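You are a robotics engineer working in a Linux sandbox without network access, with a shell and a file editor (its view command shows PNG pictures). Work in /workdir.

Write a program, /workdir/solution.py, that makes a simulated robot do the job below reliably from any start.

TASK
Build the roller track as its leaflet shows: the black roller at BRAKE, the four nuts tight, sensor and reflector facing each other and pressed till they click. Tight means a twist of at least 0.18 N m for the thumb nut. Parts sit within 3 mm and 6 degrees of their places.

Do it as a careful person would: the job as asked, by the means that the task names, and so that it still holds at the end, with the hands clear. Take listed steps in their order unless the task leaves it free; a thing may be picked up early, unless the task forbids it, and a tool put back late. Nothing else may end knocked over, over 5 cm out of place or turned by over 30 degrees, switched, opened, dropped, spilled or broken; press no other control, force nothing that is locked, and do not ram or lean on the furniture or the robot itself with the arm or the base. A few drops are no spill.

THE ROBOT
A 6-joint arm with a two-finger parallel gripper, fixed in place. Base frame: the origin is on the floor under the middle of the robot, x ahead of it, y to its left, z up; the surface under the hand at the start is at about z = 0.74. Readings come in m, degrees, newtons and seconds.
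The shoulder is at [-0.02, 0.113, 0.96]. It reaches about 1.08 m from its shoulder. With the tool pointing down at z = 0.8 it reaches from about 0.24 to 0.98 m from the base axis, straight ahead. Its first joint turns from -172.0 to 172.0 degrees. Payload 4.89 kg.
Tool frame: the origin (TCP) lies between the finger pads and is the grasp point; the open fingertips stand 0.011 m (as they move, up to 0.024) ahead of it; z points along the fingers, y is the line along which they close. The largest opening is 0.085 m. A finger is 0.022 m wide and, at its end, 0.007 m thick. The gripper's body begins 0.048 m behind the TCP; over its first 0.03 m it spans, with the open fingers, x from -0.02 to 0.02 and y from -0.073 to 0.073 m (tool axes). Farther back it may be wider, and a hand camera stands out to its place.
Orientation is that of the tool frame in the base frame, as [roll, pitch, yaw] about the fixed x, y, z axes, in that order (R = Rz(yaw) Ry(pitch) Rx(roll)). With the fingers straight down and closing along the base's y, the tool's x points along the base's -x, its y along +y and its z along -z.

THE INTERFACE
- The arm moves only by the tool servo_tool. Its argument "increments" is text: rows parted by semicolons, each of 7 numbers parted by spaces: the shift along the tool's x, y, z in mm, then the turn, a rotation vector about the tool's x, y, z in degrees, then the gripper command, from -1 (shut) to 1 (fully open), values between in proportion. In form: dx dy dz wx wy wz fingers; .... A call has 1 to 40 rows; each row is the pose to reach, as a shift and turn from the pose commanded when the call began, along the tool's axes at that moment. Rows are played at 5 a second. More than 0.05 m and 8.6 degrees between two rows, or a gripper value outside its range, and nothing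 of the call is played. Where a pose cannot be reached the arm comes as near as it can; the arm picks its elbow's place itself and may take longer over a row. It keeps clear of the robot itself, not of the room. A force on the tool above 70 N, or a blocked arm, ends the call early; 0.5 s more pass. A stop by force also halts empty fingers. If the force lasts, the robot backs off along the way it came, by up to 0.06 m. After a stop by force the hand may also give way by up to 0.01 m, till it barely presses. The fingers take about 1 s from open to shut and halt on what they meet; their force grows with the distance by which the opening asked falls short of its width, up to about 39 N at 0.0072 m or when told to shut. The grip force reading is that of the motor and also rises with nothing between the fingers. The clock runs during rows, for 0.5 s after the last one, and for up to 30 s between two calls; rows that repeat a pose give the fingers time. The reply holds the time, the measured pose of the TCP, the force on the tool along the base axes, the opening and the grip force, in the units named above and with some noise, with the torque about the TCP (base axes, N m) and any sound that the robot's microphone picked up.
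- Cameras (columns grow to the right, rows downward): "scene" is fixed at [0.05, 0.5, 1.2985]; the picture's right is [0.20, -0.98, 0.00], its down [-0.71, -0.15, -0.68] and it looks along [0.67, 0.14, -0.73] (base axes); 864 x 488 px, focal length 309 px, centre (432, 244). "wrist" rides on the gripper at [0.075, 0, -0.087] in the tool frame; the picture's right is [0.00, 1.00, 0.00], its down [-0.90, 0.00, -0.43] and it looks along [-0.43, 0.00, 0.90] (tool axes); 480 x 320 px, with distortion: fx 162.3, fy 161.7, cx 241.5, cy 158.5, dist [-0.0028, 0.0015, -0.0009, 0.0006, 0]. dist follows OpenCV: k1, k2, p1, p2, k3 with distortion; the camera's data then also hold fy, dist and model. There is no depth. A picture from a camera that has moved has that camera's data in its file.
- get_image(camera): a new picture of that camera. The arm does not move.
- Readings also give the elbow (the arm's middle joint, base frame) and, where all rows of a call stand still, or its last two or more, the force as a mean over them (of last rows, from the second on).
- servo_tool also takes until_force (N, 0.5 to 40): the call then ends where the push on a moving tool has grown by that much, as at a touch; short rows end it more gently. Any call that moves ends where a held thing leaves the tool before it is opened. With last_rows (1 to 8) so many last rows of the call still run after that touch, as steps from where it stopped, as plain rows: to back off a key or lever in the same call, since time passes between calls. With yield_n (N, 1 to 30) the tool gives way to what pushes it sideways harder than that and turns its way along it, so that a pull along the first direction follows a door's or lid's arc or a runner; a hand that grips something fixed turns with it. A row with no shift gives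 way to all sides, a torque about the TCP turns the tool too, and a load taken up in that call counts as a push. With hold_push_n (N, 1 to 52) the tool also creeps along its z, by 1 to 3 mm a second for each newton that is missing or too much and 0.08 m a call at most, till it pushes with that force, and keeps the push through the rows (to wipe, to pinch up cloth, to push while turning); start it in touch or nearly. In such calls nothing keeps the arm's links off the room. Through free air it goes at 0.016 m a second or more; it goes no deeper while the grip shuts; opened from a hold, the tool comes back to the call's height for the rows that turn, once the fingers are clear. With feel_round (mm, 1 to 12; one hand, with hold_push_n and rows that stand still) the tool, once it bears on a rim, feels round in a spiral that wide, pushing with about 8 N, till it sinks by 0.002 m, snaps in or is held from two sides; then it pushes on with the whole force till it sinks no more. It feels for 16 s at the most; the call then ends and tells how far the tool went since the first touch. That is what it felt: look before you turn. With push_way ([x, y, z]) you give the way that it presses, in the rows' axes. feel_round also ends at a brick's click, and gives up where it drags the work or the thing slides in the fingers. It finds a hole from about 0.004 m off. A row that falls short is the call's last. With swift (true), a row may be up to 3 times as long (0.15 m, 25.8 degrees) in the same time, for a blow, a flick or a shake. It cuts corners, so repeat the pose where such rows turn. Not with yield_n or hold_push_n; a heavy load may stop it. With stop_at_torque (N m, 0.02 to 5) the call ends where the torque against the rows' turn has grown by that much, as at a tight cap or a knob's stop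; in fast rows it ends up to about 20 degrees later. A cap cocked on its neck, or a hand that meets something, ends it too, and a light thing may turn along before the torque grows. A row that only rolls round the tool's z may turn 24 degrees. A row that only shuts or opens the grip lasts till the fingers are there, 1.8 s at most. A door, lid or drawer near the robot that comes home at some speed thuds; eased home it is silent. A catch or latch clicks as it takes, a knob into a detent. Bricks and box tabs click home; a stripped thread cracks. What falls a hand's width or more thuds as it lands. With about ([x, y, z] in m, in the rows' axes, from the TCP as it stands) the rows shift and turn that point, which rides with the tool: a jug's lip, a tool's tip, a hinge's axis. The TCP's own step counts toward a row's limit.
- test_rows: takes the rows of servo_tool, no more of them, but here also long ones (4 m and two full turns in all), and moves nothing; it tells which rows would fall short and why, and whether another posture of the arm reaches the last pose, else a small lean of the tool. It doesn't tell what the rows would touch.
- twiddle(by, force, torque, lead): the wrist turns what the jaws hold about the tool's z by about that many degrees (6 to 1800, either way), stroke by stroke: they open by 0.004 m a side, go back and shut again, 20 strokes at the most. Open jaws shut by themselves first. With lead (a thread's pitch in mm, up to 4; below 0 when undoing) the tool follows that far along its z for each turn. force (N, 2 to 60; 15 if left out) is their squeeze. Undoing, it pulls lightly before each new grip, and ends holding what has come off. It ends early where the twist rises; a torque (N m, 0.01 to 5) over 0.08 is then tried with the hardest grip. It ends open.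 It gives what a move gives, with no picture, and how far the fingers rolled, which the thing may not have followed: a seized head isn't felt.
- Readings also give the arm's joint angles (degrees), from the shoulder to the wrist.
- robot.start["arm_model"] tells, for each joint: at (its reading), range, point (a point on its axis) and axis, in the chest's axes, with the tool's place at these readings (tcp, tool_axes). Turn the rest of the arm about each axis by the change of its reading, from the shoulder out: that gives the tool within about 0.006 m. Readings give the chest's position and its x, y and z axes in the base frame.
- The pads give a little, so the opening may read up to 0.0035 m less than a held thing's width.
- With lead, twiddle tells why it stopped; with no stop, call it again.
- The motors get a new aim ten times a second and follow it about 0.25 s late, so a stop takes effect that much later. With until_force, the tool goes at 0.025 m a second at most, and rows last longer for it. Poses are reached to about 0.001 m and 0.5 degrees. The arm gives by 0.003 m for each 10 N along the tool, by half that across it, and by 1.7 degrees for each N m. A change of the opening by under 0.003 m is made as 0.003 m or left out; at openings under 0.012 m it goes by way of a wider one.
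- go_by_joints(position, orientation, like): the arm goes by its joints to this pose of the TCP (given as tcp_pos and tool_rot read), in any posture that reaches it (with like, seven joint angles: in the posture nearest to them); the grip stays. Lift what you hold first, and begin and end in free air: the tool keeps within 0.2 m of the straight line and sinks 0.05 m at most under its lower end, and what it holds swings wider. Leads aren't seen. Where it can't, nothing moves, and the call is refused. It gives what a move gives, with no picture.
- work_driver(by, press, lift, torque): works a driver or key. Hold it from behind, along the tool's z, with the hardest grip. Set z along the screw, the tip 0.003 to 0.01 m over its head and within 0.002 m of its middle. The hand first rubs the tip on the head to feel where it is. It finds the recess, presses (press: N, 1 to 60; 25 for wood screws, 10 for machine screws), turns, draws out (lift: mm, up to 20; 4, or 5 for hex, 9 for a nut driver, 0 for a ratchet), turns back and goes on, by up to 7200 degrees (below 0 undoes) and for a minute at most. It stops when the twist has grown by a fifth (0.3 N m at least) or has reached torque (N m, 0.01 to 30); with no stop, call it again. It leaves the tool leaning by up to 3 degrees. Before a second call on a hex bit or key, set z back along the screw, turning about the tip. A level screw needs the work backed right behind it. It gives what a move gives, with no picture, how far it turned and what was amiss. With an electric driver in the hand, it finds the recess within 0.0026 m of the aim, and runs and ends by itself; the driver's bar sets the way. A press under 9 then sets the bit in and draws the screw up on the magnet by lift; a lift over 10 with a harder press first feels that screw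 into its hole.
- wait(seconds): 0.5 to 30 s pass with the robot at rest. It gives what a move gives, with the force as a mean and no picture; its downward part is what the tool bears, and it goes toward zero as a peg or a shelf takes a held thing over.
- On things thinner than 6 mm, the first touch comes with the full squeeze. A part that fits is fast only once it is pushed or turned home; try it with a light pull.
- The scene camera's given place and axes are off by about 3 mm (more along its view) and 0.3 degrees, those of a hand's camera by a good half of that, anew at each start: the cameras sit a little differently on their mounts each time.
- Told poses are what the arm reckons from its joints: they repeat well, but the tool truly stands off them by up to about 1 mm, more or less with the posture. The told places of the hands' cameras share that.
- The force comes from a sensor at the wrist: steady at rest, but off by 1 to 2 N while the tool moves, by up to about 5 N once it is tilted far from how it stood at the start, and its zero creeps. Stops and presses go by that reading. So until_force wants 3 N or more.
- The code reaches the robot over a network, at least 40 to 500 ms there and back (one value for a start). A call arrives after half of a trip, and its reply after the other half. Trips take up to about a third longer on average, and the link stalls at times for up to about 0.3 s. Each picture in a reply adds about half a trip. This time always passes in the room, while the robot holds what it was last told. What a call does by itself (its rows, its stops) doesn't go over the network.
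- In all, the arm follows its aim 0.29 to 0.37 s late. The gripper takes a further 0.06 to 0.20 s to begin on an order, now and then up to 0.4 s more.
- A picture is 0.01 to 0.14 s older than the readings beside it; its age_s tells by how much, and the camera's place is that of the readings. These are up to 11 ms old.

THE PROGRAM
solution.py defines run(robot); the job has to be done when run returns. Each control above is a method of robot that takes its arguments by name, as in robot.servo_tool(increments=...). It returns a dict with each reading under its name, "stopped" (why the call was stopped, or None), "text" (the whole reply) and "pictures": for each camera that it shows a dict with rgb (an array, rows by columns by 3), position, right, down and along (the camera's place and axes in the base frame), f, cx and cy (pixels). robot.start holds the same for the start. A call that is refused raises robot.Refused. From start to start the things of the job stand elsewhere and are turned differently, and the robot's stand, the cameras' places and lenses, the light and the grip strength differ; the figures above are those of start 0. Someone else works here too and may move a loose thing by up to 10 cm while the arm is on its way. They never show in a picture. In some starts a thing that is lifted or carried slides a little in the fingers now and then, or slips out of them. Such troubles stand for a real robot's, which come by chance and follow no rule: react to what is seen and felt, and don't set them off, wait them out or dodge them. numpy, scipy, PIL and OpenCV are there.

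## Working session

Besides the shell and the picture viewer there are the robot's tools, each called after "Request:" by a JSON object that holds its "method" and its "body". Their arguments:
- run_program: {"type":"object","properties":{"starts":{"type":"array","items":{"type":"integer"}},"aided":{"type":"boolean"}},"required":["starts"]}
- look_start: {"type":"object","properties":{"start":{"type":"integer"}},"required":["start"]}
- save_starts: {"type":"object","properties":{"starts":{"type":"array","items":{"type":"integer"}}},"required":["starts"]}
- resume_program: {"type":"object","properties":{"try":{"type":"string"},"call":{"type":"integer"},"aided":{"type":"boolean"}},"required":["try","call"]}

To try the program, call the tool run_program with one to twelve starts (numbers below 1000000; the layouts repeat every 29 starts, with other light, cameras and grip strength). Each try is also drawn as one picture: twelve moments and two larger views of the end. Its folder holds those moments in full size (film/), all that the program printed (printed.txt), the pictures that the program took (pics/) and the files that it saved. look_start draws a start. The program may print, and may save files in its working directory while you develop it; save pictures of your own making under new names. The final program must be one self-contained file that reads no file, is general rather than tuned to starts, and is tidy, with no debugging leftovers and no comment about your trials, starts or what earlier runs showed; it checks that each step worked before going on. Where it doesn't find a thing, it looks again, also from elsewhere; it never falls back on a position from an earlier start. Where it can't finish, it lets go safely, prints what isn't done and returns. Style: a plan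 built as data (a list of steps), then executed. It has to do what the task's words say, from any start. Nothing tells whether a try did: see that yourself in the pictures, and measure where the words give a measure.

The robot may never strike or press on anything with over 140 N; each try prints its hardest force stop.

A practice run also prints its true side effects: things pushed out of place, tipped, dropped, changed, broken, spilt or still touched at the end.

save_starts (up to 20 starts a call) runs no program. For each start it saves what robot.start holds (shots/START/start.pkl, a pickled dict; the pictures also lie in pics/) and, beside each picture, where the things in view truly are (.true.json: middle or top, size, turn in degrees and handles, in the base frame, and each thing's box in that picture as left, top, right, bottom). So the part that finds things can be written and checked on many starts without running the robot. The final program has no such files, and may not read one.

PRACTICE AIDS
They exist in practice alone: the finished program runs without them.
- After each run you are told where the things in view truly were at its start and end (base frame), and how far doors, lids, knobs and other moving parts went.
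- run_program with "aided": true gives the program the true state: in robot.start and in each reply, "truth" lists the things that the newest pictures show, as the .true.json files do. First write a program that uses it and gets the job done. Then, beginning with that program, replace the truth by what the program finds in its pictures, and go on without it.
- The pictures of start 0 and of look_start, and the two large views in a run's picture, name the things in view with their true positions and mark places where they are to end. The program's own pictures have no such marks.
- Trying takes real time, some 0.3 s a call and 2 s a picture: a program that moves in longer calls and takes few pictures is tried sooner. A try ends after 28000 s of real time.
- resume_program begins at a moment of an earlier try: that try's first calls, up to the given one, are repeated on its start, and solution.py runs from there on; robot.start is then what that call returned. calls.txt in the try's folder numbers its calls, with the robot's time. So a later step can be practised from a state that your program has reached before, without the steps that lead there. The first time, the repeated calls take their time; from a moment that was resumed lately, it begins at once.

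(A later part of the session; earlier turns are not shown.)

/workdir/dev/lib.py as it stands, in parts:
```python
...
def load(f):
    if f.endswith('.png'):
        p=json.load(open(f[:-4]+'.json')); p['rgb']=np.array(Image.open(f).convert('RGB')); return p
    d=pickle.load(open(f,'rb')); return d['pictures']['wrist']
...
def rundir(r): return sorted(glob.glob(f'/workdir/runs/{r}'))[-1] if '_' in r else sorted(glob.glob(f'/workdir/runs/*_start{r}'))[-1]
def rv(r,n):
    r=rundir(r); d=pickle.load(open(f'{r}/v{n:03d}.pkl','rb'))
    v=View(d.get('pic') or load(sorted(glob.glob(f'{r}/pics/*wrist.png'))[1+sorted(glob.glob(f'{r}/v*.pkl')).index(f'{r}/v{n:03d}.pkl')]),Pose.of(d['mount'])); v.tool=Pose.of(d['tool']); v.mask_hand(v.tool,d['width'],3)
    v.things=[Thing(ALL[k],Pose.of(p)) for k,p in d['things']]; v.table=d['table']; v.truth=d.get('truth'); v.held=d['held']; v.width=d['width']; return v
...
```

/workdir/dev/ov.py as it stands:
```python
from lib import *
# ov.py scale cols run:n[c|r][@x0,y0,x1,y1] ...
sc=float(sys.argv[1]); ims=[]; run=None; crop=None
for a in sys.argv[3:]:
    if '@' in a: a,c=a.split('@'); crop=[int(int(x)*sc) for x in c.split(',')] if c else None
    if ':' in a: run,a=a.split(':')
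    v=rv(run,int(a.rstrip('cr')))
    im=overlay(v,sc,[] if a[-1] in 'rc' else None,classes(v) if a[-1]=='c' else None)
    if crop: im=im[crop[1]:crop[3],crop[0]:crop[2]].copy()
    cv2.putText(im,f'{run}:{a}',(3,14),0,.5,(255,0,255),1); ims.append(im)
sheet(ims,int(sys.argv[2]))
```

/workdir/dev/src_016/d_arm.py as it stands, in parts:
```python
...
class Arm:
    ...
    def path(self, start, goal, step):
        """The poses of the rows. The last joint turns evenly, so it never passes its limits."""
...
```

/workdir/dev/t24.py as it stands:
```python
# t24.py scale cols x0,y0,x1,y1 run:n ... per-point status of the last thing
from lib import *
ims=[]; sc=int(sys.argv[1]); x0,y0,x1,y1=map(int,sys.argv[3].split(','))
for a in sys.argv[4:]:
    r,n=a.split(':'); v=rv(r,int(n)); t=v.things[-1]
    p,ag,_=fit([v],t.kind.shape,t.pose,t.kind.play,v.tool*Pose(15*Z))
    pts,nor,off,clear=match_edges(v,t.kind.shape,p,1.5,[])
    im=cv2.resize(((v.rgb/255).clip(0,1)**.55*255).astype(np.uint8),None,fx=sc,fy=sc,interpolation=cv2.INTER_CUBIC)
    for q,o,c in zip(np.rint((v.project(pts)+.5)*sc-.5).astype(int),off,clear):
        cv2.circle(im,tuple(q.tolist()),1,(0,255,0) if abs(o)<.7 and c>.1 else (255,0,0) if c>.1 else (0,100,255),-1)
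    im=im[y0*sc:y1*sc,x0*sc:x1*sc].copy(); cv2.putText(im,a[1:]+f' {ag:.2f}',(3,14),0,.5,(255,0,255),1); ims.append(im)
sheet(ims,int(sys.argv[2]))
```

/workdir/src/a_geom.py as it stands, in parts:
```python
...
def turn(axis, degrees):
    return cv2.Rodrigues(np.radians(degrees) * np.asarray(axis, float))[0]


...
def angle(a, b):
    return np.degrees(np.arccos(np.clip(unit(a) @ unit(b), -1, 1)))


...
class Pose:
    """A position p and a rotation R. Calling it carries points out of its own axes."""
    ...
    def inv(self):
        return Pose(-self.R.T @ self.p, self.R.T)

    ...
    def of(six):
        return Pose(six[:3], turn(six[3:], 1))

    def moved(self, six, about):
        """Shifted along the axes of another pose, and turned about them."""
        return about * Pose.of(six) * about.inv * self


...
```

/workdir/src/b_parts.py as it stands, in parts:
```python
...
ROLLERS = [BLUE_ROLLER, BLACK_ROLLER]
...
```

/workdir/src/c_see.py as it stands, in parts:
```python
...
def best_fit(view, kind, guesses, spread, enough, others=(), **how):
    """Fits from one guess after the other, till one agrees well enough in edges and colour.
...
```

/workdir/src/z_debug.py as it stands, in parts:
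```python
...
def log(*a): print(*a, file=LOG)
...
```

```bash
cd /workdir/dev; for r in 026_start66 026_start8; do grep -E 'route|held|!!|==|shows' -B0 ../runs/$r/log.txt | cut -c1-160; done; awk '/== lay in the blue roller 4/{f=1} f{print} /== lay in the blue roller 5/{exit}' ../runs/026_start8/log.txt | grep -v ' err ' | cut -c1-170 | head -70
```

```text
== find the frame
--
== calibrate the camera
--
== find the parts
--
== bring the frame within reach
--
== lay in the black roller at BRAKE
--
 route 0.2s black roller [-320.  -42.   21.] [(0, 3, 0.0), (0, -2, 0.0)]
--
  held 0.98 0.98 [-0.19 0.57 0.15 0.00 -0.05 -0.07]
--
  held 0.83 0.96 [0.13 0.64 1.83 -0.00 -1.27 0.01]
--
  held 0.99 0.98 [0.08 0.58 2.73 0.00 0.76 0.08]
--
   #52 t106 servo {'hold_push_n': 12, 'feel_round': 3, 'push_way': [0.017452406437283515, 0.001745062543934509, 0.9998461723016523]} 5 p [-145.88 -0.13 63.22] F
--
  shows 0.78 0.98 [-0.66 -1.46 1.87 0.51 -0.00 -0.10]
== lay in the blue roller 1
--
 route 2.6s blue roller [-260.  -32.   21.] [(15, -6, 2.5), (15, -10, 2.5)]
--
  held 0.98 0.97 [1.19 0.57 0.24 0.00 -0.58 0.02]
--
  held 0.99 0.99 [0.73 0.66 0.26 0.00 -0.22 0.11]
--
  shows 0.95 0.99 [-0.24 1.79 -1.27 0.34 0.00 0.33]
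== lay in the blue roller 2
--
 route 2.1s blue roller [262.  88.  21.] [(17, -39, 4.5), (17, -12, 4.5)]
--
  held 0.89 0.96 [-0.22 0.53 0.66 0.00 -0.53 0.07]
--
  held 0.89 0.98 [-0.25 0.64 0.74 0.00 -0.66 0.14]
--
  shows 1.0 0.99 [-0.78 1.53 -0.89 0.27 -0.00 -0.08]
== lay in the blue roller 3
--
 route 2.0s blue roller [321.  99.  21.] [(27, -43, 0.0), (27, -12, 0.0)]
--
   #99 t196 servo  8 p [327.49 114.48 68.02] F [ 0.1 -0.1 -0.9] w 0.0 stopped in row 6: the held thing left the tool; the commanded pose is now the measured one
--
!! TROUBLE stopped in row 6: the held thing left the tool; the commanded pose is now the measured one
--
 route 1.8s blue roller [320. 100.  21.] [(22, -43, 0.0), (21, -12, 0.0)]
--
  held 0.85 0.95 [0.46 0.52 0.56 -0.00 0.09 -0.04]
--
  held 0.83 0.97 [0.50 0.50 0.50 -0.00 0.14 -0.01]
--
  shows 0.96 0.94 [-0.36 1.12 -0.23 0.17 0.00 -0.27]
== lay in the blue roller 4
--
 route 1.0s blue roller [379. 113.  21.] [(40, -45, 2.5), (39, -15, 2.5)]
--
  held 0.58 0.79 [1.55 0.29 -1.47 -0.00 0.53 -0.10]
--
  held 0.64 0.84 [0.97 0.49 -0.54 -0.01 0.76 -0.39]
--
  shows 0.92 0.79 [-0.27 0.58 0.37 0.19 -0.00 -0.15]
== lay in the blue roller 5
--
 route 2.7s blue roller [-380.  -48.   21.] [(8, 9, 2.5), (15, -23, 2.5)]
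--
  held 0.97 0.96 [0.57 0.57 0.63 -0.00 -0.34 0.03]
--
  held 0.9 0.98 [0.07 0.66 0.48 -0.00 0.32 0.08]
--
  shows 0.95 0.99 [-0.49 1.17 -0.73 -0.10 0.00 0.21]
== lay in the blue roller 6
--
 route 5.3s blue roller [-439.  -56.   21.] [(8, 13, 2.5), (8, -19, 2.5)]
--
  held 1.0 0.96 [1.51 0.64 0.51 -0.00 0.04 0.32]
--
  held 0.83 0.97 [1.48 0.26 -1.72 0.00 3.11 -0.22]
--
  held 0.82 0.96 [1.69 0.08 -2.51 0.00 3.89 -0.47]
--
  held 0.79 0.96 [1.74 0.14 -2.37 0.00 3.03 -0.43]
--
   #185 t373 servo {'hold_push_n': 12, 'feel_round': 3, 'push_way': [0.045362988129253774, 0.1390298319656171, 0.989248656876317]} 5 p [129.93 -1.17 62.22] F [-
--
  shows 1.0 1.0 [1.08 0.11 -1.24 -0.07 -0.00 0.09]
== clear the hand
== find the frame
--
== calibrate the camera
--
== find the parts
--
== bring the frame within reach
--
== lay in the black roller at BRAKE
--
 route 0.2s black roller [-320.  -44.   21.] [(0, 2, 0.0), (0, -2, 0.0)]
--
  held 0.93 0.95 [0.41 0.03 0.84 -0.00 -0.60 0.03]
--
  held 0.94 0.97 [0.63 0.03 0.81 -0.00 -0.61 0.01]
--
  shows 0.64 0.93 [-0.37 -0.91 -0.22 1.14 -0.00 -0.10]
== lay in the blue roller 1
--
 route 2.1s blue roller [261.  86.  21.] [(17, -39, 4.5), (17, -9, 4.5)]
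--
  held 0.87 0.96 [-0.19 -0.02 1.11 -0.00 -0.76 -0.05]
--
  held 0.8 0.97 [0.17 0.25 0.58 -0.00 -0.45 -0.13]
--
  shows 0.88 0.98 [-0.73 2.16 -1.46 0.38 0.00 0.03]
== lay in the blue roller 2
--
 route 2.4s blue roller [-261.  -32.   21.] [(8, -4, 2.5), (15, -14, 2.5)]
--
  held 0.93 0.95 [0.78 0.06 0.44 0.00 -1.24 0.13]
--
  held 0.91 0.98 [0.74 0.16 -0.10 0.00 -0.32 0.25]
--
  shows 0.94 1.0 [-1.34 1.90 -1.62 0.46 0.00 -0.07]
== lay in the blue roller 3
--
 route 0.8s blue roller [378. 113.  21.] [(45, -42, 2.5), (45, -11, 2.5)]
--
  held 0.73 0.61 [1.43 0.06 -1.07 0.00 0.68 0.08]
--
  held 0.65 0.76 [0.97 -0.06 -0.40 -0.00 0.61 -0.09]
--
  shows 0.89 0.67 [-0.27 0.35 0.35 -0.23 0.00 -0.46]
== lay in the blue roller 4
--
 route 1.8s blue roller [318. 105.  21.] [(28, -44, 2.5), (27, -16, 2.5)]
--
  held 0.67 0.92 [0.08 -0.06 -0.51 -0.00 -0.34 -0.11]
--
  held 0.59 0.96 [0.69 -0.03 -0.97 -0.01 0.05 -0.28]
--
  held 0.4 0.58 [-3.00 -0.75 -1.78 -0.04 9.66 0.78]
!! TROUBLE the blue roller sits badly in the fingers
--
  shows 0.22 0.0 [0.63 1.30 1.94 0.39 0.00 0.02]
--
  shows 0.35 0.0 [1.58 -2.70 1.16 0.49 -0.00 0.01]
 route 1.6s blue roller [318. 104.  21.] [(33, -41, 0.0), (33, -15, 0.0)]
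--
  held 0.62 0.89 [0.28 0.05 1.21 0.00 -0.45 0.03]
--
  held 0.68 0.89 [1.53 -0.15 -1.32 -0.00 0.81 -0.13]
--
  held 0.67 0.89 [1.41 -0.08 -1.19 -0.00 0.72 -0.12]
--
  shows 0.86 0.88 [0.18 0.85 0.68 0.06 0.00 0.18]
== lay in the blue roller 5
--
 route 1.4s blue roller [-440.  -56.   21.] [(0, 11, 0.0), (15, -23, 0.0)]
--
  held 0.94 0.96 [0.68 -0.02 -0.46 -0.00 -1.63 -0.21]
--
  held 0.84 0.98 [0.81 0.19 -1.35 -0.00 -0.68 -0.09]
--
  shows 0.89 0.99 [-0.39 2.15 -1.21 0.08 0.00 0.30]
== lay in the blue roller 6
--
 route 6.2s blue roller [-381.  -47.   21.] [(0, 7, 2.5), (8, -19, 2.5)]
--
  held 0.92 0.94 [1.40 0.04 0.05 -0.00 -0.93 0.12]
--
  held 0.82 0.96 [1.81 -0.22 -2.20 0.00 2.07 -0.05]
--
  held 0.86 0.96 [1.96 -0.38 -2.83 0.00 2.65 -0.23]
--
  held 0.87 0.98 [1.56 0.09 -0.59 -0.00 -0.07 0.21]
--
  held 0.76 0.97 [1.93 -0.32 -2.59 0.00 2.52 -0.22]
--
  held 0.81 0.96 [1.95 -0.38 -2.85 0.00 2.71 -0.29]
--
   #206 t491 servo {'hold_push_n': 12, 'feel_round': 3, 'push_way': [0.045362988129253795, 0.1407561839529004, 0.9890044974553972]} 5 p [129.39 -1.24 61.45] F [
--
  shows 0.98 0.99 [1.00 0.52 -0.93 0.14 0.00 0.25]
== clear the hand
== lay in the blue roller 4
 mount blue roller
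 route 1.8s blue roller [318. 105.  21.] [(28, -44, 2.5), (27, -16, 2.5)]
 take
   #100 t240 servo  16 p [319.62 93.13 96.75] F [-0.  -1.  -0.6] w 42.4 
   #101 picture
  observe 0.1s 11 new: gone:
   #102 t242 servo  4 p [319.10 103.96 70.65] F [ 0.  -1.1 -0.3] w 42.4 
   #103 t245 servo {'until_force': 6} 10 p [320.54 120.27 41.85] F [ 0.4 -1.3 -0.4] w 42.4 
   #104 t248 servo {'until_force': 6} 7 p [321.08 125.49 32.25] F [ 0.4 -2.1  0.8] w 42.4 
   #105 t250 servo  1 p [320.73 125.28 32.75] F [ 0.7 -0.9  2. ] w 30.1 
   #106 t252 servo  8 p [320.75 111.07 77.15] F [ 0.2 -0.6 -1.5] w 29.6 
   #107 picture
  held 0.67 0.92 [0.08 -0.06 -0.51 -0.00 -0.34 -0.11]
 insert blue roller
   #108 t258 servo  16 p [37.44 -5.32 92.55] F [ 0.  -1.1 -1.1] w 29.6 
   #109 picture
  held 0.59 0.96 [0.69 -0.03 -0.97 -0.01 0.05 -0.28]
  frame 0.74 [652.48 557.85 -43.69]
   #110 t261 servo  4 p [37.59 -6.61 86.25] F [-0.1 -1.1 -1.3] w 29.6 
   #111 t262 servo  3 p [38.68 -5.43 84.75] F [ 0.1 -1.6  3.3] w 29.6 
   #112 t264 servo  3 p [38.19 -5.21 83.45] F [1.1 2.2 7.7] w 29.6 
   #113 t268 servo {'until_force': 6} 19 p [38.31 -6.06 70.15] F [ 0.5 -0.6  0.9] w 30.1 stopped in row 13: touch
   #114 t269 servo {'until_force': 6} 10 p [38.10 -6.12 70.15] F [ 0.6 -0.9  0.1] w 30.1 stopped in row 4: touch
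   #115 t272 servo  9 p [37.39 -6.25 93.55] F [-0.  -0.7 -1.7] w 30.1 
   #116 t274 servo  2 p [37.61 -6.04 92.25] F [ 0.3 -1.  -1.6] w 30.1 
   #117 picture
  held 0.4 0.58 [-3.00 -0.75 -1.78 -0.04 9.66 0.78]
!! TROUBLE the blue roller sits badly in the fingers
 recover
   #118 t276 servo  1 p [37.68 -6.11 92.25] F [ 0.3 -1.  -1.9] w 30.1 
   #119 t279 servo  8 p [37.74 -6.19 142.95] F [ 0.2 -1.2 -1.8] w 30.1 
   #120 t283 servo  14 p [321.07 126.77 66.05] F [ 0.2 -1.2 -1.3] w 30.1 
   #121 t288 servo {'until_force': 4} 25 p [321.29 127.12 38.65] F [-0.1 -1.3 -0.3] w 29.6 stopped in row 23: touch
   #122 t290 servo {'until_force': 4} 6 p [321.28 126.55 38.65] F [-0.2 -1.1  0.9] w 29.6 stopped in row 4: touch
   #123 t292 servo  1 p [321.07 126.63 38.25] F [ 0.1 -1.1 -1. ] w 41.6 
   #124 t294 servo  9 p [318.54 93.23 99.75] F [-0.  -1.3 -0.8] w 41.6 
   #125 t299 servo  15 p [286.05 11.43 211.45] F [ 0.4 -0.  -0.3] w 85.1 
   #126 picture
  observe 0.3s 11 new: blue roller[318 104  21]0.91(0.83, 0.96, 1.0) gone:
   #127 t303 servo  12 p [-0.34 -66.64 254.55] F [ 0.1 -0.  -0.3] w 85.1 
   #128 picture
  frame 0.87 [652.58 557.78 -43.75]
 mount blue roller
 check blue roller
   #129 t306 servo  7 p [38.02 -14.25 149.05] F [ 0.3 -0.1 -0.2] w 85.1 
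   #130 picture
  frame 0.71 [652.55 558.21 -43.74]
  shows 0.22 0.0 [0.63 1.30 1.94 0.39 0.00 0.02]
   #131 t311 servo  13 p [50.88 -7.38 149.25] F [ 0.1 -0.4  0. ] w 85.1 
   #132 picture
  frame 0.83 [652.49 558.27 -43.77]
  shows 0.35 0.0 [1.58 -2.70 1.16 0.49 -0.00 0.01]
 route 1.6s blue roller [318. 104.  21.] [(33, -41, 0.0), (33, -15, 0.0)]
 take
   #133 t318 servo  17 p [329.86 88.91 90.85] F [-0.1 -1.3 -0.8] w 42.4 
   #134 picture
  observe 0.1s 11 new: gone:
   #135 t321 servo  4 p [327.44 101.27 69.35] F [-0.3 -1.4 -0.8] w 42.4 
   #136 t324 servo {'until_force': 6} 10 p [323.59 119.46 42.35] F [-0.3 -1.8 -0.8] w 42.4 
   #137 t327 servo {'until_force': 6} 8 p [322.72 125.42 31.95] F [-0.3 -1.8 -0.3] w 42.4 
   #138 t329 servo  1 p [322.72 125.42 32.05] F [-0.3 -1.9 -0.5] w 29.1 
   #139 t332 servo  8 p [325.51 110.08 76.95] F [-0.3 -1.4 -2.2] w 29.1 
   #140 picture
  held 0.62 0.89 [0.28 0.05 1.21 0.00 -0.45 0.03]
 insert blue roller
   #141 t337 servo  16 p [37.74 -7.43 90.55] F [ 0.3 -1.4 -1.3] w 29.1 
   #142 picture
  held 0.68 0.89 [1.53 -0.15 -1.32 -0.00 0.81 -0.13]
  frame 0.73 [652.57 557.98 -43.69]
```

```bash
cd /workdir/dev; python3 t21.py 026_ 2>&1 | tail -30; cat > t34.py <<'E'
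# roller placement error along the axis, by lean
from lib import *
import re,collections
S=collections.defaultdict(list)
for r in sorted(glob.glob('/workdir/runs/02[3-9]_*'))+sorted(glob.glob('/workdir/runs/0[3-9]*')):
    try: L=open(r+'/log.txt').read()
    except: continue
    for blk in L.split('== ')[1:]:
        if not blk.startswith('lay in'): continue
        ro=re.findall(r'route.*\((\d+), (-?\d+), [\d.]+\)\]',blk); sh=re.findall(r'shows ([\d.]+) ([\d.]+) \[(.*)\]',blk); he=re.findall(r'held ([\d.]+) ([\d.]+) \[(.*)\]',blk)
        if not ro or not sh: continue
        y=float(sh[-1][2].split()[1]); lean=int(ro[-1][0])
        S[(lean, abs(int(ro[-1][1]))>90)].append((y,len(he),'feel_round' in blk,float(he[-1][0]),os.path.basename(r)[1:3]+os.path.basename(r)[9:]+blk[11:13]+blk.split('\n')[0][-1]))
for k in sorted(S):
    a=np.array([x[:4] for x in S[k]]); print(k,len(a),'y %.2f sd %.2f'%(a[:,0].mean(),a[:,0].std()),'held looks %.2f'%a[:,1].mean(),'agree %.2f'%a[:,3].mean(),'feel',[x[4] for x in S[k] if x[2]])
E
python3 t34.py
```

```text
black roller n5 agree med 0.94 (old 0.94) low [(0.83, '2666#38'), (0.93, '268#36'), (0.94, '268#38')] err med [ 0.52  0.92 -0.98] sd [0.23 0.7  0.88]
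blue roller  n34 agree med 0.83 (old 0.83) low [(0.4, '268#117'), (0.58, '2666#132'), (0.59, '268#109')] err med [ 0.25 -0.15 -0.46] sd [1.29 0.71 1.77]
      2666#132 0.58 err [ 0.31  0.64 -2.8 ] new [ 1.55  0.29 -1.47  0.    0.53 -0.1 ] old [ 1.55 -1.47  0.53] tilt 90
      2666#169 0.83 err [ 0.21  0.42 -3.06] new [ 1.48  0.26 -1.72 -0.    3.11 -0.22] old [ 1.48 -1.72  3.11] tilt 90
      2666#171 0.82 err [ 0.58 -0.25 -3.52] new [ 1.69  0.08 -2.51  0.    3.89 -0.47] old [ 1.69 -2.51  3.89] tilt 93
      2666#179 0.79 err [ 1.01  0.52 -3.71] new [ 1.74  0.14 -2.37 -0.    3.03 -0.43] old [ 1.74 -2.37  3.03] tilt 94
      268#89 0.73 err [ 1.63 -0.59 -2.74] new [ 1.43  0.06 -1.07 -0.    0.68  0.08] old [ 1.43 -1.07  0.68] tilt 90
      268#107 0.67 err [-3.55 -0.59  2.03] new [ 0.08 -0.06 -0.51  0.   -0.34 -0.11] old [ 0.08 -0.51 -0.34] tilt 90
      268#109 0.59 err [-3.13 -0.73  2.56] new [ 0.69 -0.03 -0.97 -0.01  0.05 -0.28] old [ 0.69 -0.97  0.05] tilt 90
      268#117 0.4 err [-4.84 -0.76  4.66] new [-3.   -0.75 -1.78 -0.04  9.66  0.78] old [-3.   -1.78  9.66] tilt 76
      268#142 0.68 err [ 0.82 -0.85 -2.71] new [ 1.53 -0.15 -1.32  0.    0.81 -0.13] old [ 1.53 -1.32  0.81] tilt 89
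      268#150 0.67 err [ 0.52 -0.35 -2.64] new [ 1.41 -0.08 -1.19  0.    0.72 -0.12] old [ 1.41 -1.19  0.72] tilt 91
      268#186 0.82 err [ 0.55 -0.48 -1.72] new [ 1.81 -0.22 -2.2   0.    2.07 -0.05] old [ 1.81 -2.2   2.07] tilt 89
      268#188 0.86 err [ 0.9  -1.2  -1.97] new [ 1.96 -0.38 -2.83  0.    2.65 -0.23] old [ 1.96 -2.83  2.65] tilt 92
      268#198 0.76 err [ 1.07 -1.26 -2.16] new [ 1.93 -0.32 -2.59 -0.    2.52 -0.22] old [ 1.93 -2.59  2.52] tilt 89
      268#200 0.81 err [ 1.17 -0.59 -3.23] new [ 1.95 -0.38 -2.85 -0.    2.71 -0.29] old [ 1.95 -2.85  2.71] tilt 92
(0, False) 28 y -0.58 sd 0.71 held looks 2.21 agree 0.93 feel ['2547blE', '2666blE']
(8, False) 14 y 0.45 sd 0.72 held looks 2.50 agree 0.89 feel ['2666bl6', '268bl6']
(10, False) 1 y -0.96 sd 0.00 held looks 3.00 agree 0.81 feel []
(11, False) 5 y 0.19 sd 0.70 held looks 2.00 agree 0.86 feel []
(13, False) 1 y 0.74 sd 0.00 held looks 2.00 agree 0.92 feel []
(15, False) 112 y 0.88 sd 0.96 held looks 2.09 agree 0.92 feel []
(17, False) 22 y 0.64 sd 0.95 held looks 2.14 agree 0.87 feel []
(21, False) 5 y 0.38 sd 0.91 held looks 2.20 agree 0.81 feel []
(22, False) 2 y -0.40 sd 0.20 held looks 3.00 agree 0.73 feel ['2550bl6']
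(33, False) 1 y 0.85 sd 0.00 held looks 6.00 agree 0.67 feel []
(39, False) 1 y 0.58 sd 0.00 held looks 2.00 agree 0.64 feel []
(45, False) 1 y 0.35 sd 0.00 held looks 2.00 agree 0.65 feel []
```

```bash
cd /workdir/dev; rm -f c.png; python3 t24.py 3 3 160,100,330,260 026_start8:107 026_start8:109 026_start8:117 026_start8:140 026_start8:142 026_start66:$(grep -A30 '== lay in the blue roller 6' ../runs/026_start66/log.txt | grep picture | sed -n 3p | sed 's/.*#\([0-9]*\).*/\1/')
```

```text
(no output)
```

View /workdir/dev/c.png

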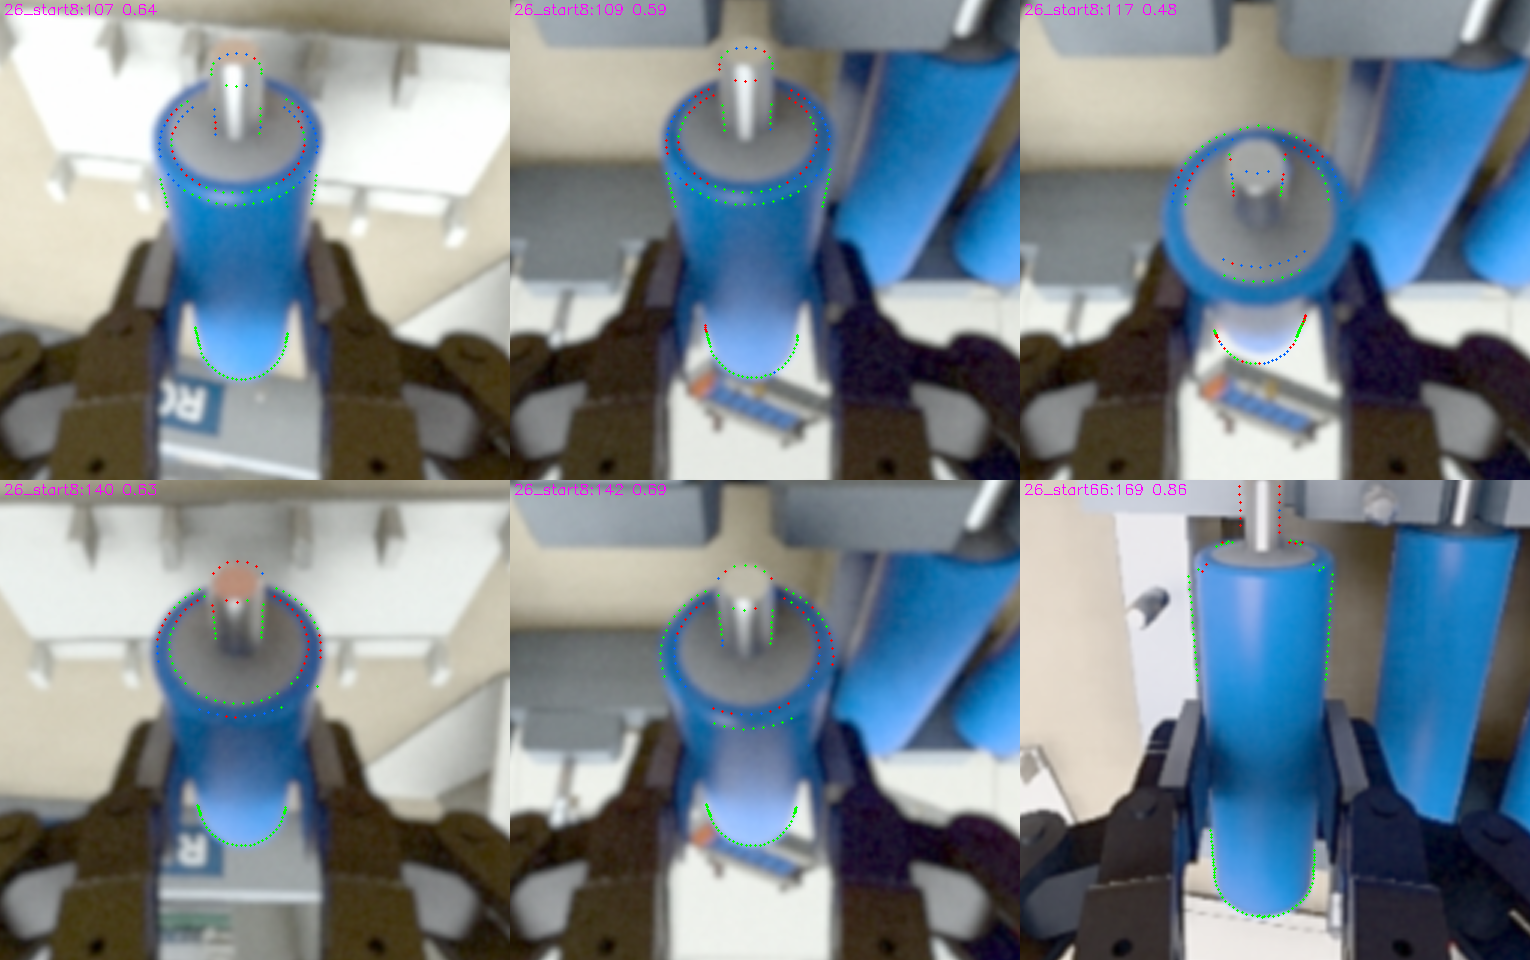

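```bash
cd /workdir/dev; cat > t35.py <<'E'
# loose roller estimates against truth, for the views from near by
from lib import *
import collections
S=collections.defaultdict(list)
for a in sys.argv[1:]:
  for r in sorted(glob.glob('/workdir/runs/'+a+'*')):
    r=os.path.basename(r)
    for f in sorted(glob.glob(f'/workdir/runs/{r}/v*.pkl')):
        n=int(os.path.basename(f)[1:-4])
        if n>230: break
        d=pickle.load(open(f,'rb'))
        if d['held'] or not d['truth']: continue
        tool=Pose.of(d['tool'])
        for name,six in d['things']:
            p=Pose.of(six)
            if 'roller' not in name or p.p[2]>770: continue
            q=tool.inv(p.p)
            if abs(q[1])>8 or abs(q[0])>15 or not 60<q[2]<110: continue
            tr=min((1000*np.array(x['centre']) for x in d['truth'] if 'roller' in x['name']),key=lambda c:np.linalg.norm(c-p.p))
            e=p.p-tr; ax=p.R[:,1]*np.sign(p.R[:,1]@tool.R[:,0])
            lean=round(angle(tool.R[:,2],-Z))
            if np.linalg.norm(e)<15: S[lean//6*6].append((e@ax,e[2],r[1:3]+r[9:]+'#'+str(n)))
for k in sorted(S):
    a=np.array([x[:2] for x in S[k]]); print(k,len(a),a.mean(0),a.std(0),[(round(x[0],1),round(x[1],1),x[2]) for x in S[k] if abs(x[0])>2.2])
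E
python3 t35.py 023 024 025 026 | sed 's/np.float64//g'; rm -f c.png; python3 ov.py 3 3 026_start8:83@130,40,400,200 101@160,60,330,220 134
```

```text
0 65 [ 0.36 -0.18] [1.33 0.95] [((3.9), (1.5), '230#22'), ((4.9), (3.2), '2411#40'), ((3.0), (2.3), '248#30'), ((4.3), (1.7), '2544#22'), ((2.5), (-1.0), '2544#40'), ((4.5), (1.6), '2547#22')]
6 72 [-0.18 -0.77] [0.91 0.81] [((4.1), (2.8), '2550#22')]
12 63 [-0.01 -0.47] [1.39 0.83] [((-2.7), (-3.8), '2412#129'), ((-7.2), (-0.5), '249#58'), ((2.3), (-0.4), '2537#50'), ((-3.7), (-1.8), '2546#139')]
18 6 [-1.58 -1.62] [2.81 1.6 ] [((-5.3), (-3.9), '2550#137'), ((-5.7), (-3.8), '2550#139')]
24 3 [-0.76 -1.1 ] [2.84 1.37] [((-4.8), (-3.0), '268#101')]
30 1 [0.01 0.45] [0. 0.] []
36 3 [ 1.02 -0.25] [0.34 0.23] []
42 1 [1.34 0.45] [0. 0.] []
```

View /workdir/dev/c.png

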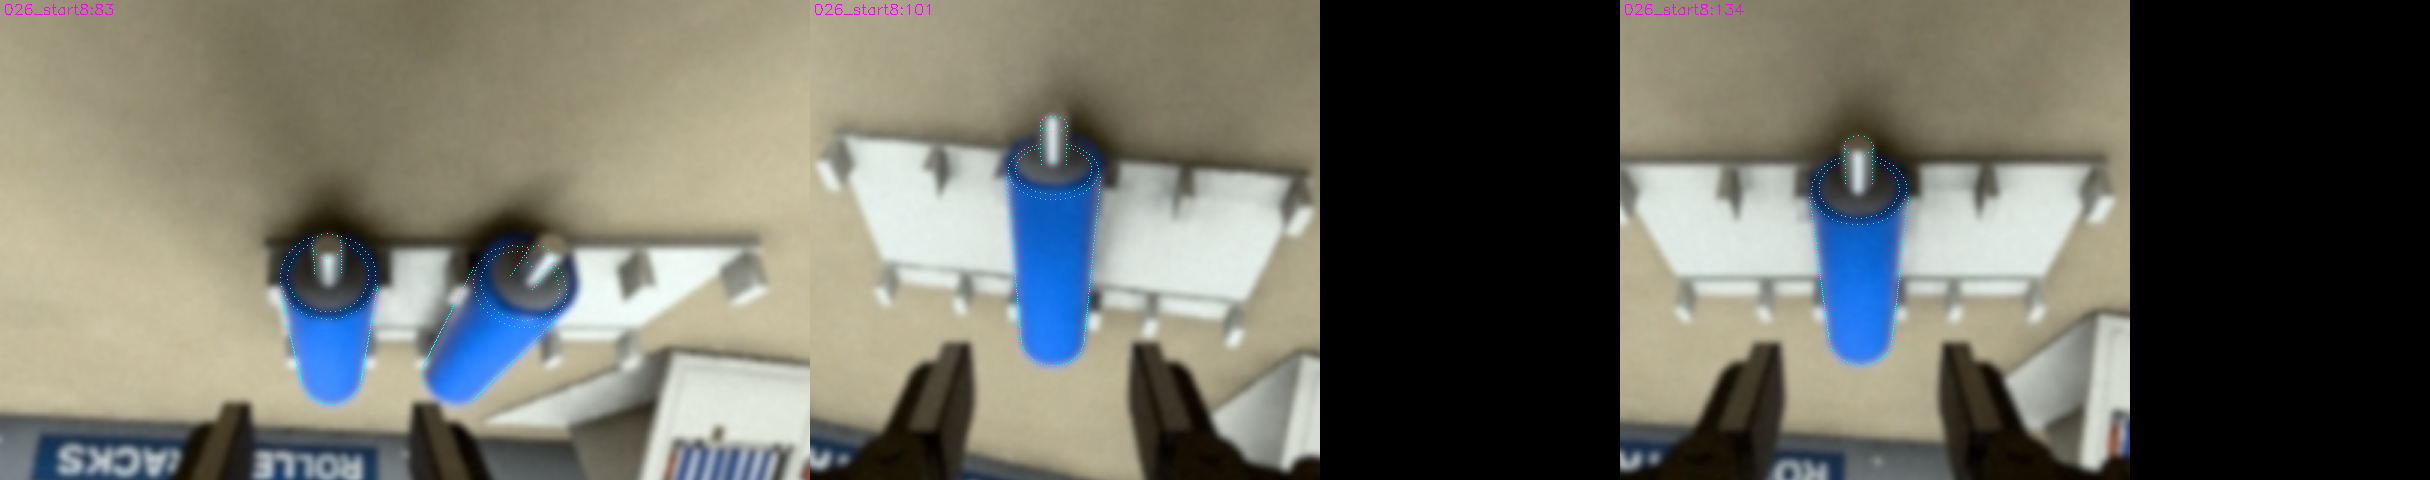

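```bash
cd /workdir/dev; cat > t36.py <<'E'
# held rollers: variants of the fit against truth
from lib import *
import collections,re,types
from multiprocessing import Pool
def cases(r):
    out=[]; L=open(rundir(r)+'/log.txt').read().split('\n')
    for i,l in enumerate(L):
        if l.startswith('== put on guide'): break
        if not l.startswith('  held'): continue
        n=int([x for x in L[max(i-4,0):i] if 'picture' in x][-1].split()[0][1:]); v=rv(r,n)
        if not v.held or not v.truth: continue
        t=v.things[-1]; off=np.array(l.split('[')[1].rstrip(']').split(),float); h=v.tool.inv*t.pose
        if t.kind not in ROLLERS: continue
        h=Pose(h.p-off[:3],turn(off[3:],1).T@h.R)
        x=min([x for x in v.truth if 'roller' in x['name']],key=lambda x:np.linalg.norm(1000*np.array(x['centre'])-t.pose.p))
        c=1000*np.array(x['centre'])
        if np.linalg.norm(c-t.pose.p)>25: continue
        out.append((r[1:3]+r[9:]+'#'+str(n),v,t.kind,h,c,x['tilt']))
    return out
def meas(view,kind,h,play,axis,enough=.78,step=5):
    pads=view.tool*Pose(15*Z)
    slips = sorted(product(range(-25, 26, step), (0, -9, 9, -18, 18)), key=lambda slip: abs(slip[0]) + abs(slip[1]) / 2)
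    nom=view.tool*h
    if axis:
        ax=nom.R[:,1]*np.sign(nom.R[:,1]@pads.R[:,0]); pads=Pose(pads.p,np.c_[ax,pads.R[:,1],np.cross(ax,pads.R[:,1])])
    guesses=[nom.moved((x,0,0,0,tip,0),pads) for x,tip in slips]
    return best_fit(view,kind,guesses,play,enough,about=pads)
V={'old':dict(play=(3,1,1,.1,4,.5),axis=0),'axis':dict(play=(3,1,1,.1,4,.5),axis=1),'tight':dict(play=(3,1,.4,.1,1.5,.5),axis=1),'tight2':dict(play=(3,1,.25,.1,.7,.5),axis=1),'tight3':dict(play=(3,1,.4,.1,1.5,.5),axis=1,enough=.88)}
def one(r):
    res=[]
    for name,v,kind,h,c,tilt in cases(r):
        for k,o in V.items():
            p,a=meas(v,kind,h,**o); ax=p.R[:,1]*np.sign(p.R[:,1]@v.tool.R[:,0]); e=p.p-c
            tl=angle(p.R[:,1],Z); te=abs(abs(tl-90)-abs(tilt-90))
            res.append((k,name,a,e@ax,e[2],te,abs(tilt-90)))
    return res
if __name__=='__main__':
    runs=[os.path.basename(r) for a in sys.argv[1:] for r in sorted(glob.glob('/workdir/runs/'+a+'*'))]
    R=sum(Pool(2).map(one,runs),[]); pickle.dump(R,open('t36.pkl','wb'))
    for k in V:
        A=[r for r in R if r[0]==k]; a=np.array([r[2:] for r in A])
        print(k,len(A),'agree %.2f min %.2f'%(a[:,0].mean(),a[:,0].min()),'along,z,tip mean',a[:,1:4].mean(0),'sd',a[:,1:4].std(0))
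        print('   ',' '.join('%s(%.2f a%.1f z%.1f t%.1f/%d)'%r[1:] for r in A if abs(r[3]-a[:,1].mean())>2.3 or abs(r[4])>2.5 or r[5]>2 or r[2]<.55))
E
time python3 t36.py 023 024 025 026
```

```text
old 420 agree 0.90 min 0.40 along,z,tip mean [ 0.13 -0.1   0.63] sd [1.31 0.9  0.48]
    230#28(0.94 a4.0 z0.9 t1.2/0) 230#32(0.88 a5.9 z0.9 t2.0/0) 233#100(0.82 a0.3 z3.0 t2.2/1) 2411#46(0.84 a4.8 z2.0 t2.0/0) 244#143(0.89 a0.9 z2.5 t2.1/1) 2537#116(0.80 a2.6 z0.0 t0.5/1) 2537#118(0.64 a2.9 z0.1 t0.3/0) 2537#140(0.73 a4.0 z0.5 t0.9/0) 2537#142(0.67 a2.9 z0.7 t0.7/1) 2544#28(0.86 a3.6 z0.1 t1.0/0) 2544#30(0.97 a2.5 z0.0 t0.1/1) 2544#133(0.64 a2.9 z0.3 t0.3/0) 2546#149(0.58 a-2.6 z-1.5 t0.4/1) 2546#151(0.50 a-6.7 z-1.1 t1.5/3) 2547#28(0.94 a3.3 z0.3 t0.9/0) 2550#28(0.93 a2.8 z1.3 t0.7/0) 2550#30(0.79 a3.4 z1.4 t0.5/1) 2550#145(0.78 a-2.9 z-2.3 t1.4/0) 2550#147(0.77 a-3.6 z-3.0 t1.0/1) 2550#155(0.67 a-8.2 z-4.5 t1.5/13) 2550#157(0.68 a-8.4 z-3.1 t2.0/2) 2551#136(0.86 a-2.5 z-0.6 t1.1/0) 2551#138(0.89 a-2.2 z-0.0 t0.7/1) 2666#169(0.83 a0.4 z3.0 t2.9/0) 2666#171(0.83 a0.8 z3.5 t2.3/3) 268#89(0.73 a3.1 z0.8 t0.7/0) 268#107(0.67 a-4.1 z-0.1 t0.3/0) 268#109(0.57 a-3.9 z-0.8 t0.2/0) 268#117(0.40 a-6.7 z-2.0 t4.2/14) 268#200(0.81 a1.4 z3.2 t1.8/2)
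axis 420 agree 0.90 min 0.51 along,z,tip mean [ 0.16 -0.1   0.63] sd [1.54 0.92 0.48]
    230#28(0.94 a4.0 z0.9 t1.2/0) 230#32(0.89 a5.9 z0.9 t2.0/0) 233#100(0.82 a0.2 z2.9 t2.1/1) 2411#46(0.83 a4.8 z2.0 t2.0/0) 244#143(0.89 a0.9 z2.5 t2.1/1) 2537#118(0.62 a2.8 z0.1 t0.3/0) 2537#140(0.74 a4.2 z0.6 t1.0/0) 2537#142(0.68 a3.0 z0.7 t0.7/1) 2544#28(0.86 a3.6 z0.1 t1.0/0) 2544#30(0.97 a2.5 z0.0 t0.1/1) 2544#133(0.62 a3.0 z0.3 t0.3/0) 2546#149(0.58 a-2.6 z-1.5 t0.4/1) 2546#151(0.55 a1.7 z0.6 t1.1/3) 2547#28(0.94 a3.3 z0.3 t0.9/0) 2550#28(0.91 a2.8 z1.3 t0.7/0) 2550#30(0.79 a3.4 z1.4 t0.5/1) 2550#145(0.79 a-2.4 z-2.0 t1.2/0) 2550#147(0.77 a-3.1 z-2.7 t0.9/1) 2550#155(0.61 a-21.5 z-4.8 t4.2/13) 2550#157(0.51 a-5.8 z-4.0 t0.4/2) 2551#136(0.86 a-2.5 z-0.6 t1.1/0) 2551#138(0.90 a-2.2 z-0.0 t0.7/1) 2666#132(0.64 a2.7 z2.1 t1.0/0) 2666#169(0.84 a0.4 z2.9 t2.8/0) 2666#171(0.80 a0.8 z3.5 t2.4/3) 268#89(0.73 a3.4 z0.8 t0.8/0) 268#117(0.56 a-5.7 z-3.3 t2.3/14) 268#142(0.68 a2.6 z2.0 t0.5/1) 268#200(0.81 a1.3 z3.2 t1.8/2)
tight 420 agree 0.88 min 0.45 along,z,tip mean [ 0.17 -0.06  0.62] sd [1.38 1.14 0.53]
    230#28(0.92 a4.2 z1.8 t0.3/0) 230#32(0.80 a6.0 z1.6 t1.3/0) 230#144(0.92 a-0.3 z-2.5 t0.6/1) 231#144(0.87 a-0.5 z-3.1 t0.8/1) 232#30(0.73 a1.2 z2.9 t3.6/0) 232#135(0.90 a3.1 z-0.5 t2.8/0) 233#66(0.76 a0.4 z2.6 t1.7/1) 2411#46(0.85 a2.3 z3.1 t1.9/0) 2411#48(0.55 a1.1 z4.3 t0.9/2) 2411#50(0.61 a3.0 z4.2 t0.1/1) 2412#135(0.71 a-2.9 z-2.4 t1.5/0) 2412#137(0.76 a-3.0 z-3.5 t0.3/1) 245#30(0.80 a-0.9 z2.6 t2.9/0) 2537#56(0.74 a6.6 z-0.1 t2.2/0) 2537#116(0.77 a2.7 z0.1 t0.6/1) 2537#118(0.69 a3.2 z0.2 t0.4/0) 2537#140(0.74 a4.3 z0.6 t1.0/0) 2537#142(0.67 a3.2 z0.8 t0.7/1) 2544#28(0.79 a4.1 z1.3 t0.2/0) 2544#30(0.89 a3.0 z1.4 t1.4/1) 2545#120(0.83 a0.1 z-2.0 t2.2/0) 2546#147(0.50 a-4.9 z-1.5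 t0.4/1) 2546#149(0.51 a-4.6 z-1.3 t1.0/1) 2546#151(0.46 a-3.5 z-1.9 t1.3/3) 2546#153(0.61 a-2.3 z-0.6 t1.7/1) 2547#28(0.84 a3.8 z1.8 t0.6/0) 2550#28(0.81 a3.3 z2.7 t0.8/0) 2550#30(0.82 a1.3 z2.6 t2.1/1) 2550#38(0.83 a1.2 z2.8 t1.9/2) 2550#145(0.72 a-4.3 z-3.3 t1.8/0) 2550#147(0.75 a-4.6 z-3.7 t0.6/1) 2550#155(0.46 a-7.4 z-6.5 t4.1/13) 2550#157(0.48 a-7.4 z-5.3 t0.8/2) 2551#120(0.86 a-2.2 z-0.3 t1.5/2) 2551#136(0.85 a-2.4 z-0.4 t1.0/0) 2551#138(0.89 a-2.2 z-0.0 t0.6/1) 2666#38(0.85 a0.9 z3.7 t1.2/0) 2666#46(0.85 a0.9 z4.1 t0.3/1) 268#89(0.72 a3.4 z0.8 t0.8/0) 268#117(0.45 a-8.5 z-4.9 t3.3/14)
tight2 420 agree 0.87 min 0.43 along,z,tip mean [ 0.11 -0.03  0.56] sd [1.52 1.27 0.67]
    230#28(0.89 a4.4 z2.1 t0.1/0) 230#32(0.83 a6.0 z1.8 t0.6/0) 230#107(0.86 a-4.0 z-2.8 t1.6/0) 230#142(0.89 a-0.8 z-2.6 t1.4/0) 230#144(0.91 a-0.4 z-2.7 t0.8/1) 231#142(0.80 a-4.5 z-3.1 t0.6/1) 231#144(0.82 a-5.5 z-3.9 t1.4/1) 232#30(0.61 a6.2 z3.2 t0.6/0) 2327#123(0.61 a-0.3 z1.7 t2.5/4) 233#66(0.72 a0.5 z2.9 t1.3/1) 2411#46(0.79 a2.6 z3.3 t1.8/0) 2411#48(0.56 a0.5 z4.6 t4.1/2) 2411#50(0.54 a1.0 z5.2 t8.6/1) 2412#135(0.70 a-3.1 z-2.7 t1.5/0) 2412#137(0.75 a-3.2 z-3.7 t0.3/1) 245#30(0.84 a3.1 z3.2 t0.1/0) 2537#116(0.74 a3.1 z0.3 t0.6/1) 2537#118(0.73 a3.2 z0.2 t0.4/0) 2537#140(0.73 a4.3 z0.6 t0.9/0) 2537#142(0.70 a3.3 z0.8 t0.7/1) 2544#28(0.77 a4.3 z1.7 t0.4/0) 2544#30(0.81 a3.3 z1.7 t1.4/1) 2545#120(0.82 a-4.9 z-2.7 t0.6/0) 2545#122(0.78 a-0.3 z-2.5 t0.7/2) 2546#86(0.78 a-5.6 z-0.9 t1.3/1) 2546#145(0.78 a-2.3 z-1.2 t1.1/0) 2546#147(0.52 a-4.9 z-1.5 t0.5/1) 2546#149(0.53 a-4.5 z-1.2 t0.8/1) 2546#151(0.48 a-3.7 z-2.0 t1.3/3) 2546#153(0.46 a-3.1 z-1.0 t1.7/1) 2547#28(0.78 a3.9 z2.1 t0.7/0) 2549#142(0.79 a-5.0 z-2.0 t1.7/0) 2550#28(0.80 a3.5 z3.0 t0.8/0) 2550#30(0.79 a1.6 z2.8 t1.7/1) 2550#38(0.78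 a1.2 z2.9 t1.6/2) 2550#145(0.71 a-4.6 z-3.6 t1.8/0) 2550#147(0.74 a-4.8 z-3.9 t0.6/1) 2550#155(0.43 a-7.6 z-6.6 t4.0/13) 2550#157(0.59 a-1.7 z-6.9 t5.8/2) 2551#118(0.82 a-5.9 z-1.0 t1.1/0) 2551#120(0.76 a-2.3 z-0.5 t1.1/2) 2551#136(0.87 a-2.4 z-0.3 t0.8/0) 2551#138(0.90 a-2.2 z-0.0 t0.6/1) 2666#38(0.70 a1.0 z4.0 t0.4/0) 2666#46(0.75 a0.9 z4.5 t0.2/1) 268#89(0.72 a3.5 z0.9 t0.7/0) 268#117(0.43 a-8.9 z-5.1 t3.6/14)
tight3 420 agree 0.89 min 0.45 along,z,tip mean [ 0.19 -0.06  0.63] sd [1.38 1.14 0.54]
    230#28(0.92 a4.2 z1.8 t0.3/0) 230#144(0.92 a-0.3 z-2.5 t0.6/1) 231#144(0.87 a-0.5 z-3.1 t0.8/1) 232#30(0.73 a1.2 z2.9 t3.6/0) 232#135(0.90 a3.1 z-0.5 t2.8/0) 233#66(0.76 a0.4 z2.6 t1.7/1) 2411#46(0.85 a2.3 z3.1 t1.9/0) 2411#48(0.55 a1.1 z4.3 t0.9/2) 2411#50(0.61 a3.0 z4.2 t0.1/1) 2412#135(0.71 a-2.9 z-2.4 t1.5/0) 2412#137(0.76 a-3.0 z-3.5 t0.3/1) 245#30(0.88 a3.0 z2.7 t0.7/0) 2537#56(0.74 a6.6 z-0.1 t2.2/0) 2537#116(0.77 a2.7 z0.1 t0.6/1) 2537#118(0.69 a3.2 z0.2 t0.4/0) 2537#140(0.74 a4.3 z0.6 t1.0/0) 2537#142(0.67 a3.2 z0.8 t0.7/1) 2544#28(0.79 a4.1 z1.3 t0.2/0) 2544#30(0.89 a3.0 z1.4 t1.4/1) 2545#120(0.83 a0.1 z-2.0 t2.2/0) 2546#147(0.50 a-4.9 z-1.5 t0.4/1) 2546#149(0.51 a-4.6 z-1.3 t1.0/1) 2546#151(0.46 a-3.5 z-1.9 t1.3/3) 2546#153(0.61 a-2.3 z-0.6 t1.7/1) 2547#28(0.84 a3.8 z1.8 t0.6/0) 2549#36(0.88 a2.5 z0.6 t0.4/1) 2550#28(0.81 a3.3 z2.7 t0.8/0) 2550#30(0.82 a1.3 z2.6 t2.1/1) 2550#38(0.83 a1.2 z2.8 t1.9/2) 2550#145(0.72 a-4.3 z-3.3 t1.8/0) 2550#147(0.75 a-4.6 z-3.7 t0.6/1) 2550#155(0.46 a-7.4 z-6.5 t4.1/13) 2550#157(0.48 a-7.4 z-5.3 t0.8/2) 2551#64(0.86 a-1.1 z-1.3 t2.7/0) 2551#120(0.86 a-2.2 z-0.3 t1.5/2) 2551#136(0.85 a-2.4 z-0.4 t1.0/0) 2551#138(0.89 a-2.2 z-0.0 t0.6/1) 2666#38(0.85 a0.9 z3.7 t1.2/0) 2666#46(0.85 a0.9 z4.1 t0.3/1) 2666#83(0.93 a4.4 z0.7 t2.9/0) 268#89(0.72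 a3.4 z0.8 t0.8/0) 268#117(0.45 a-8.5 z-4.9 t3.3/14)
real	1m26.598s
user	2m21.416s
sys	0m0.340s
```

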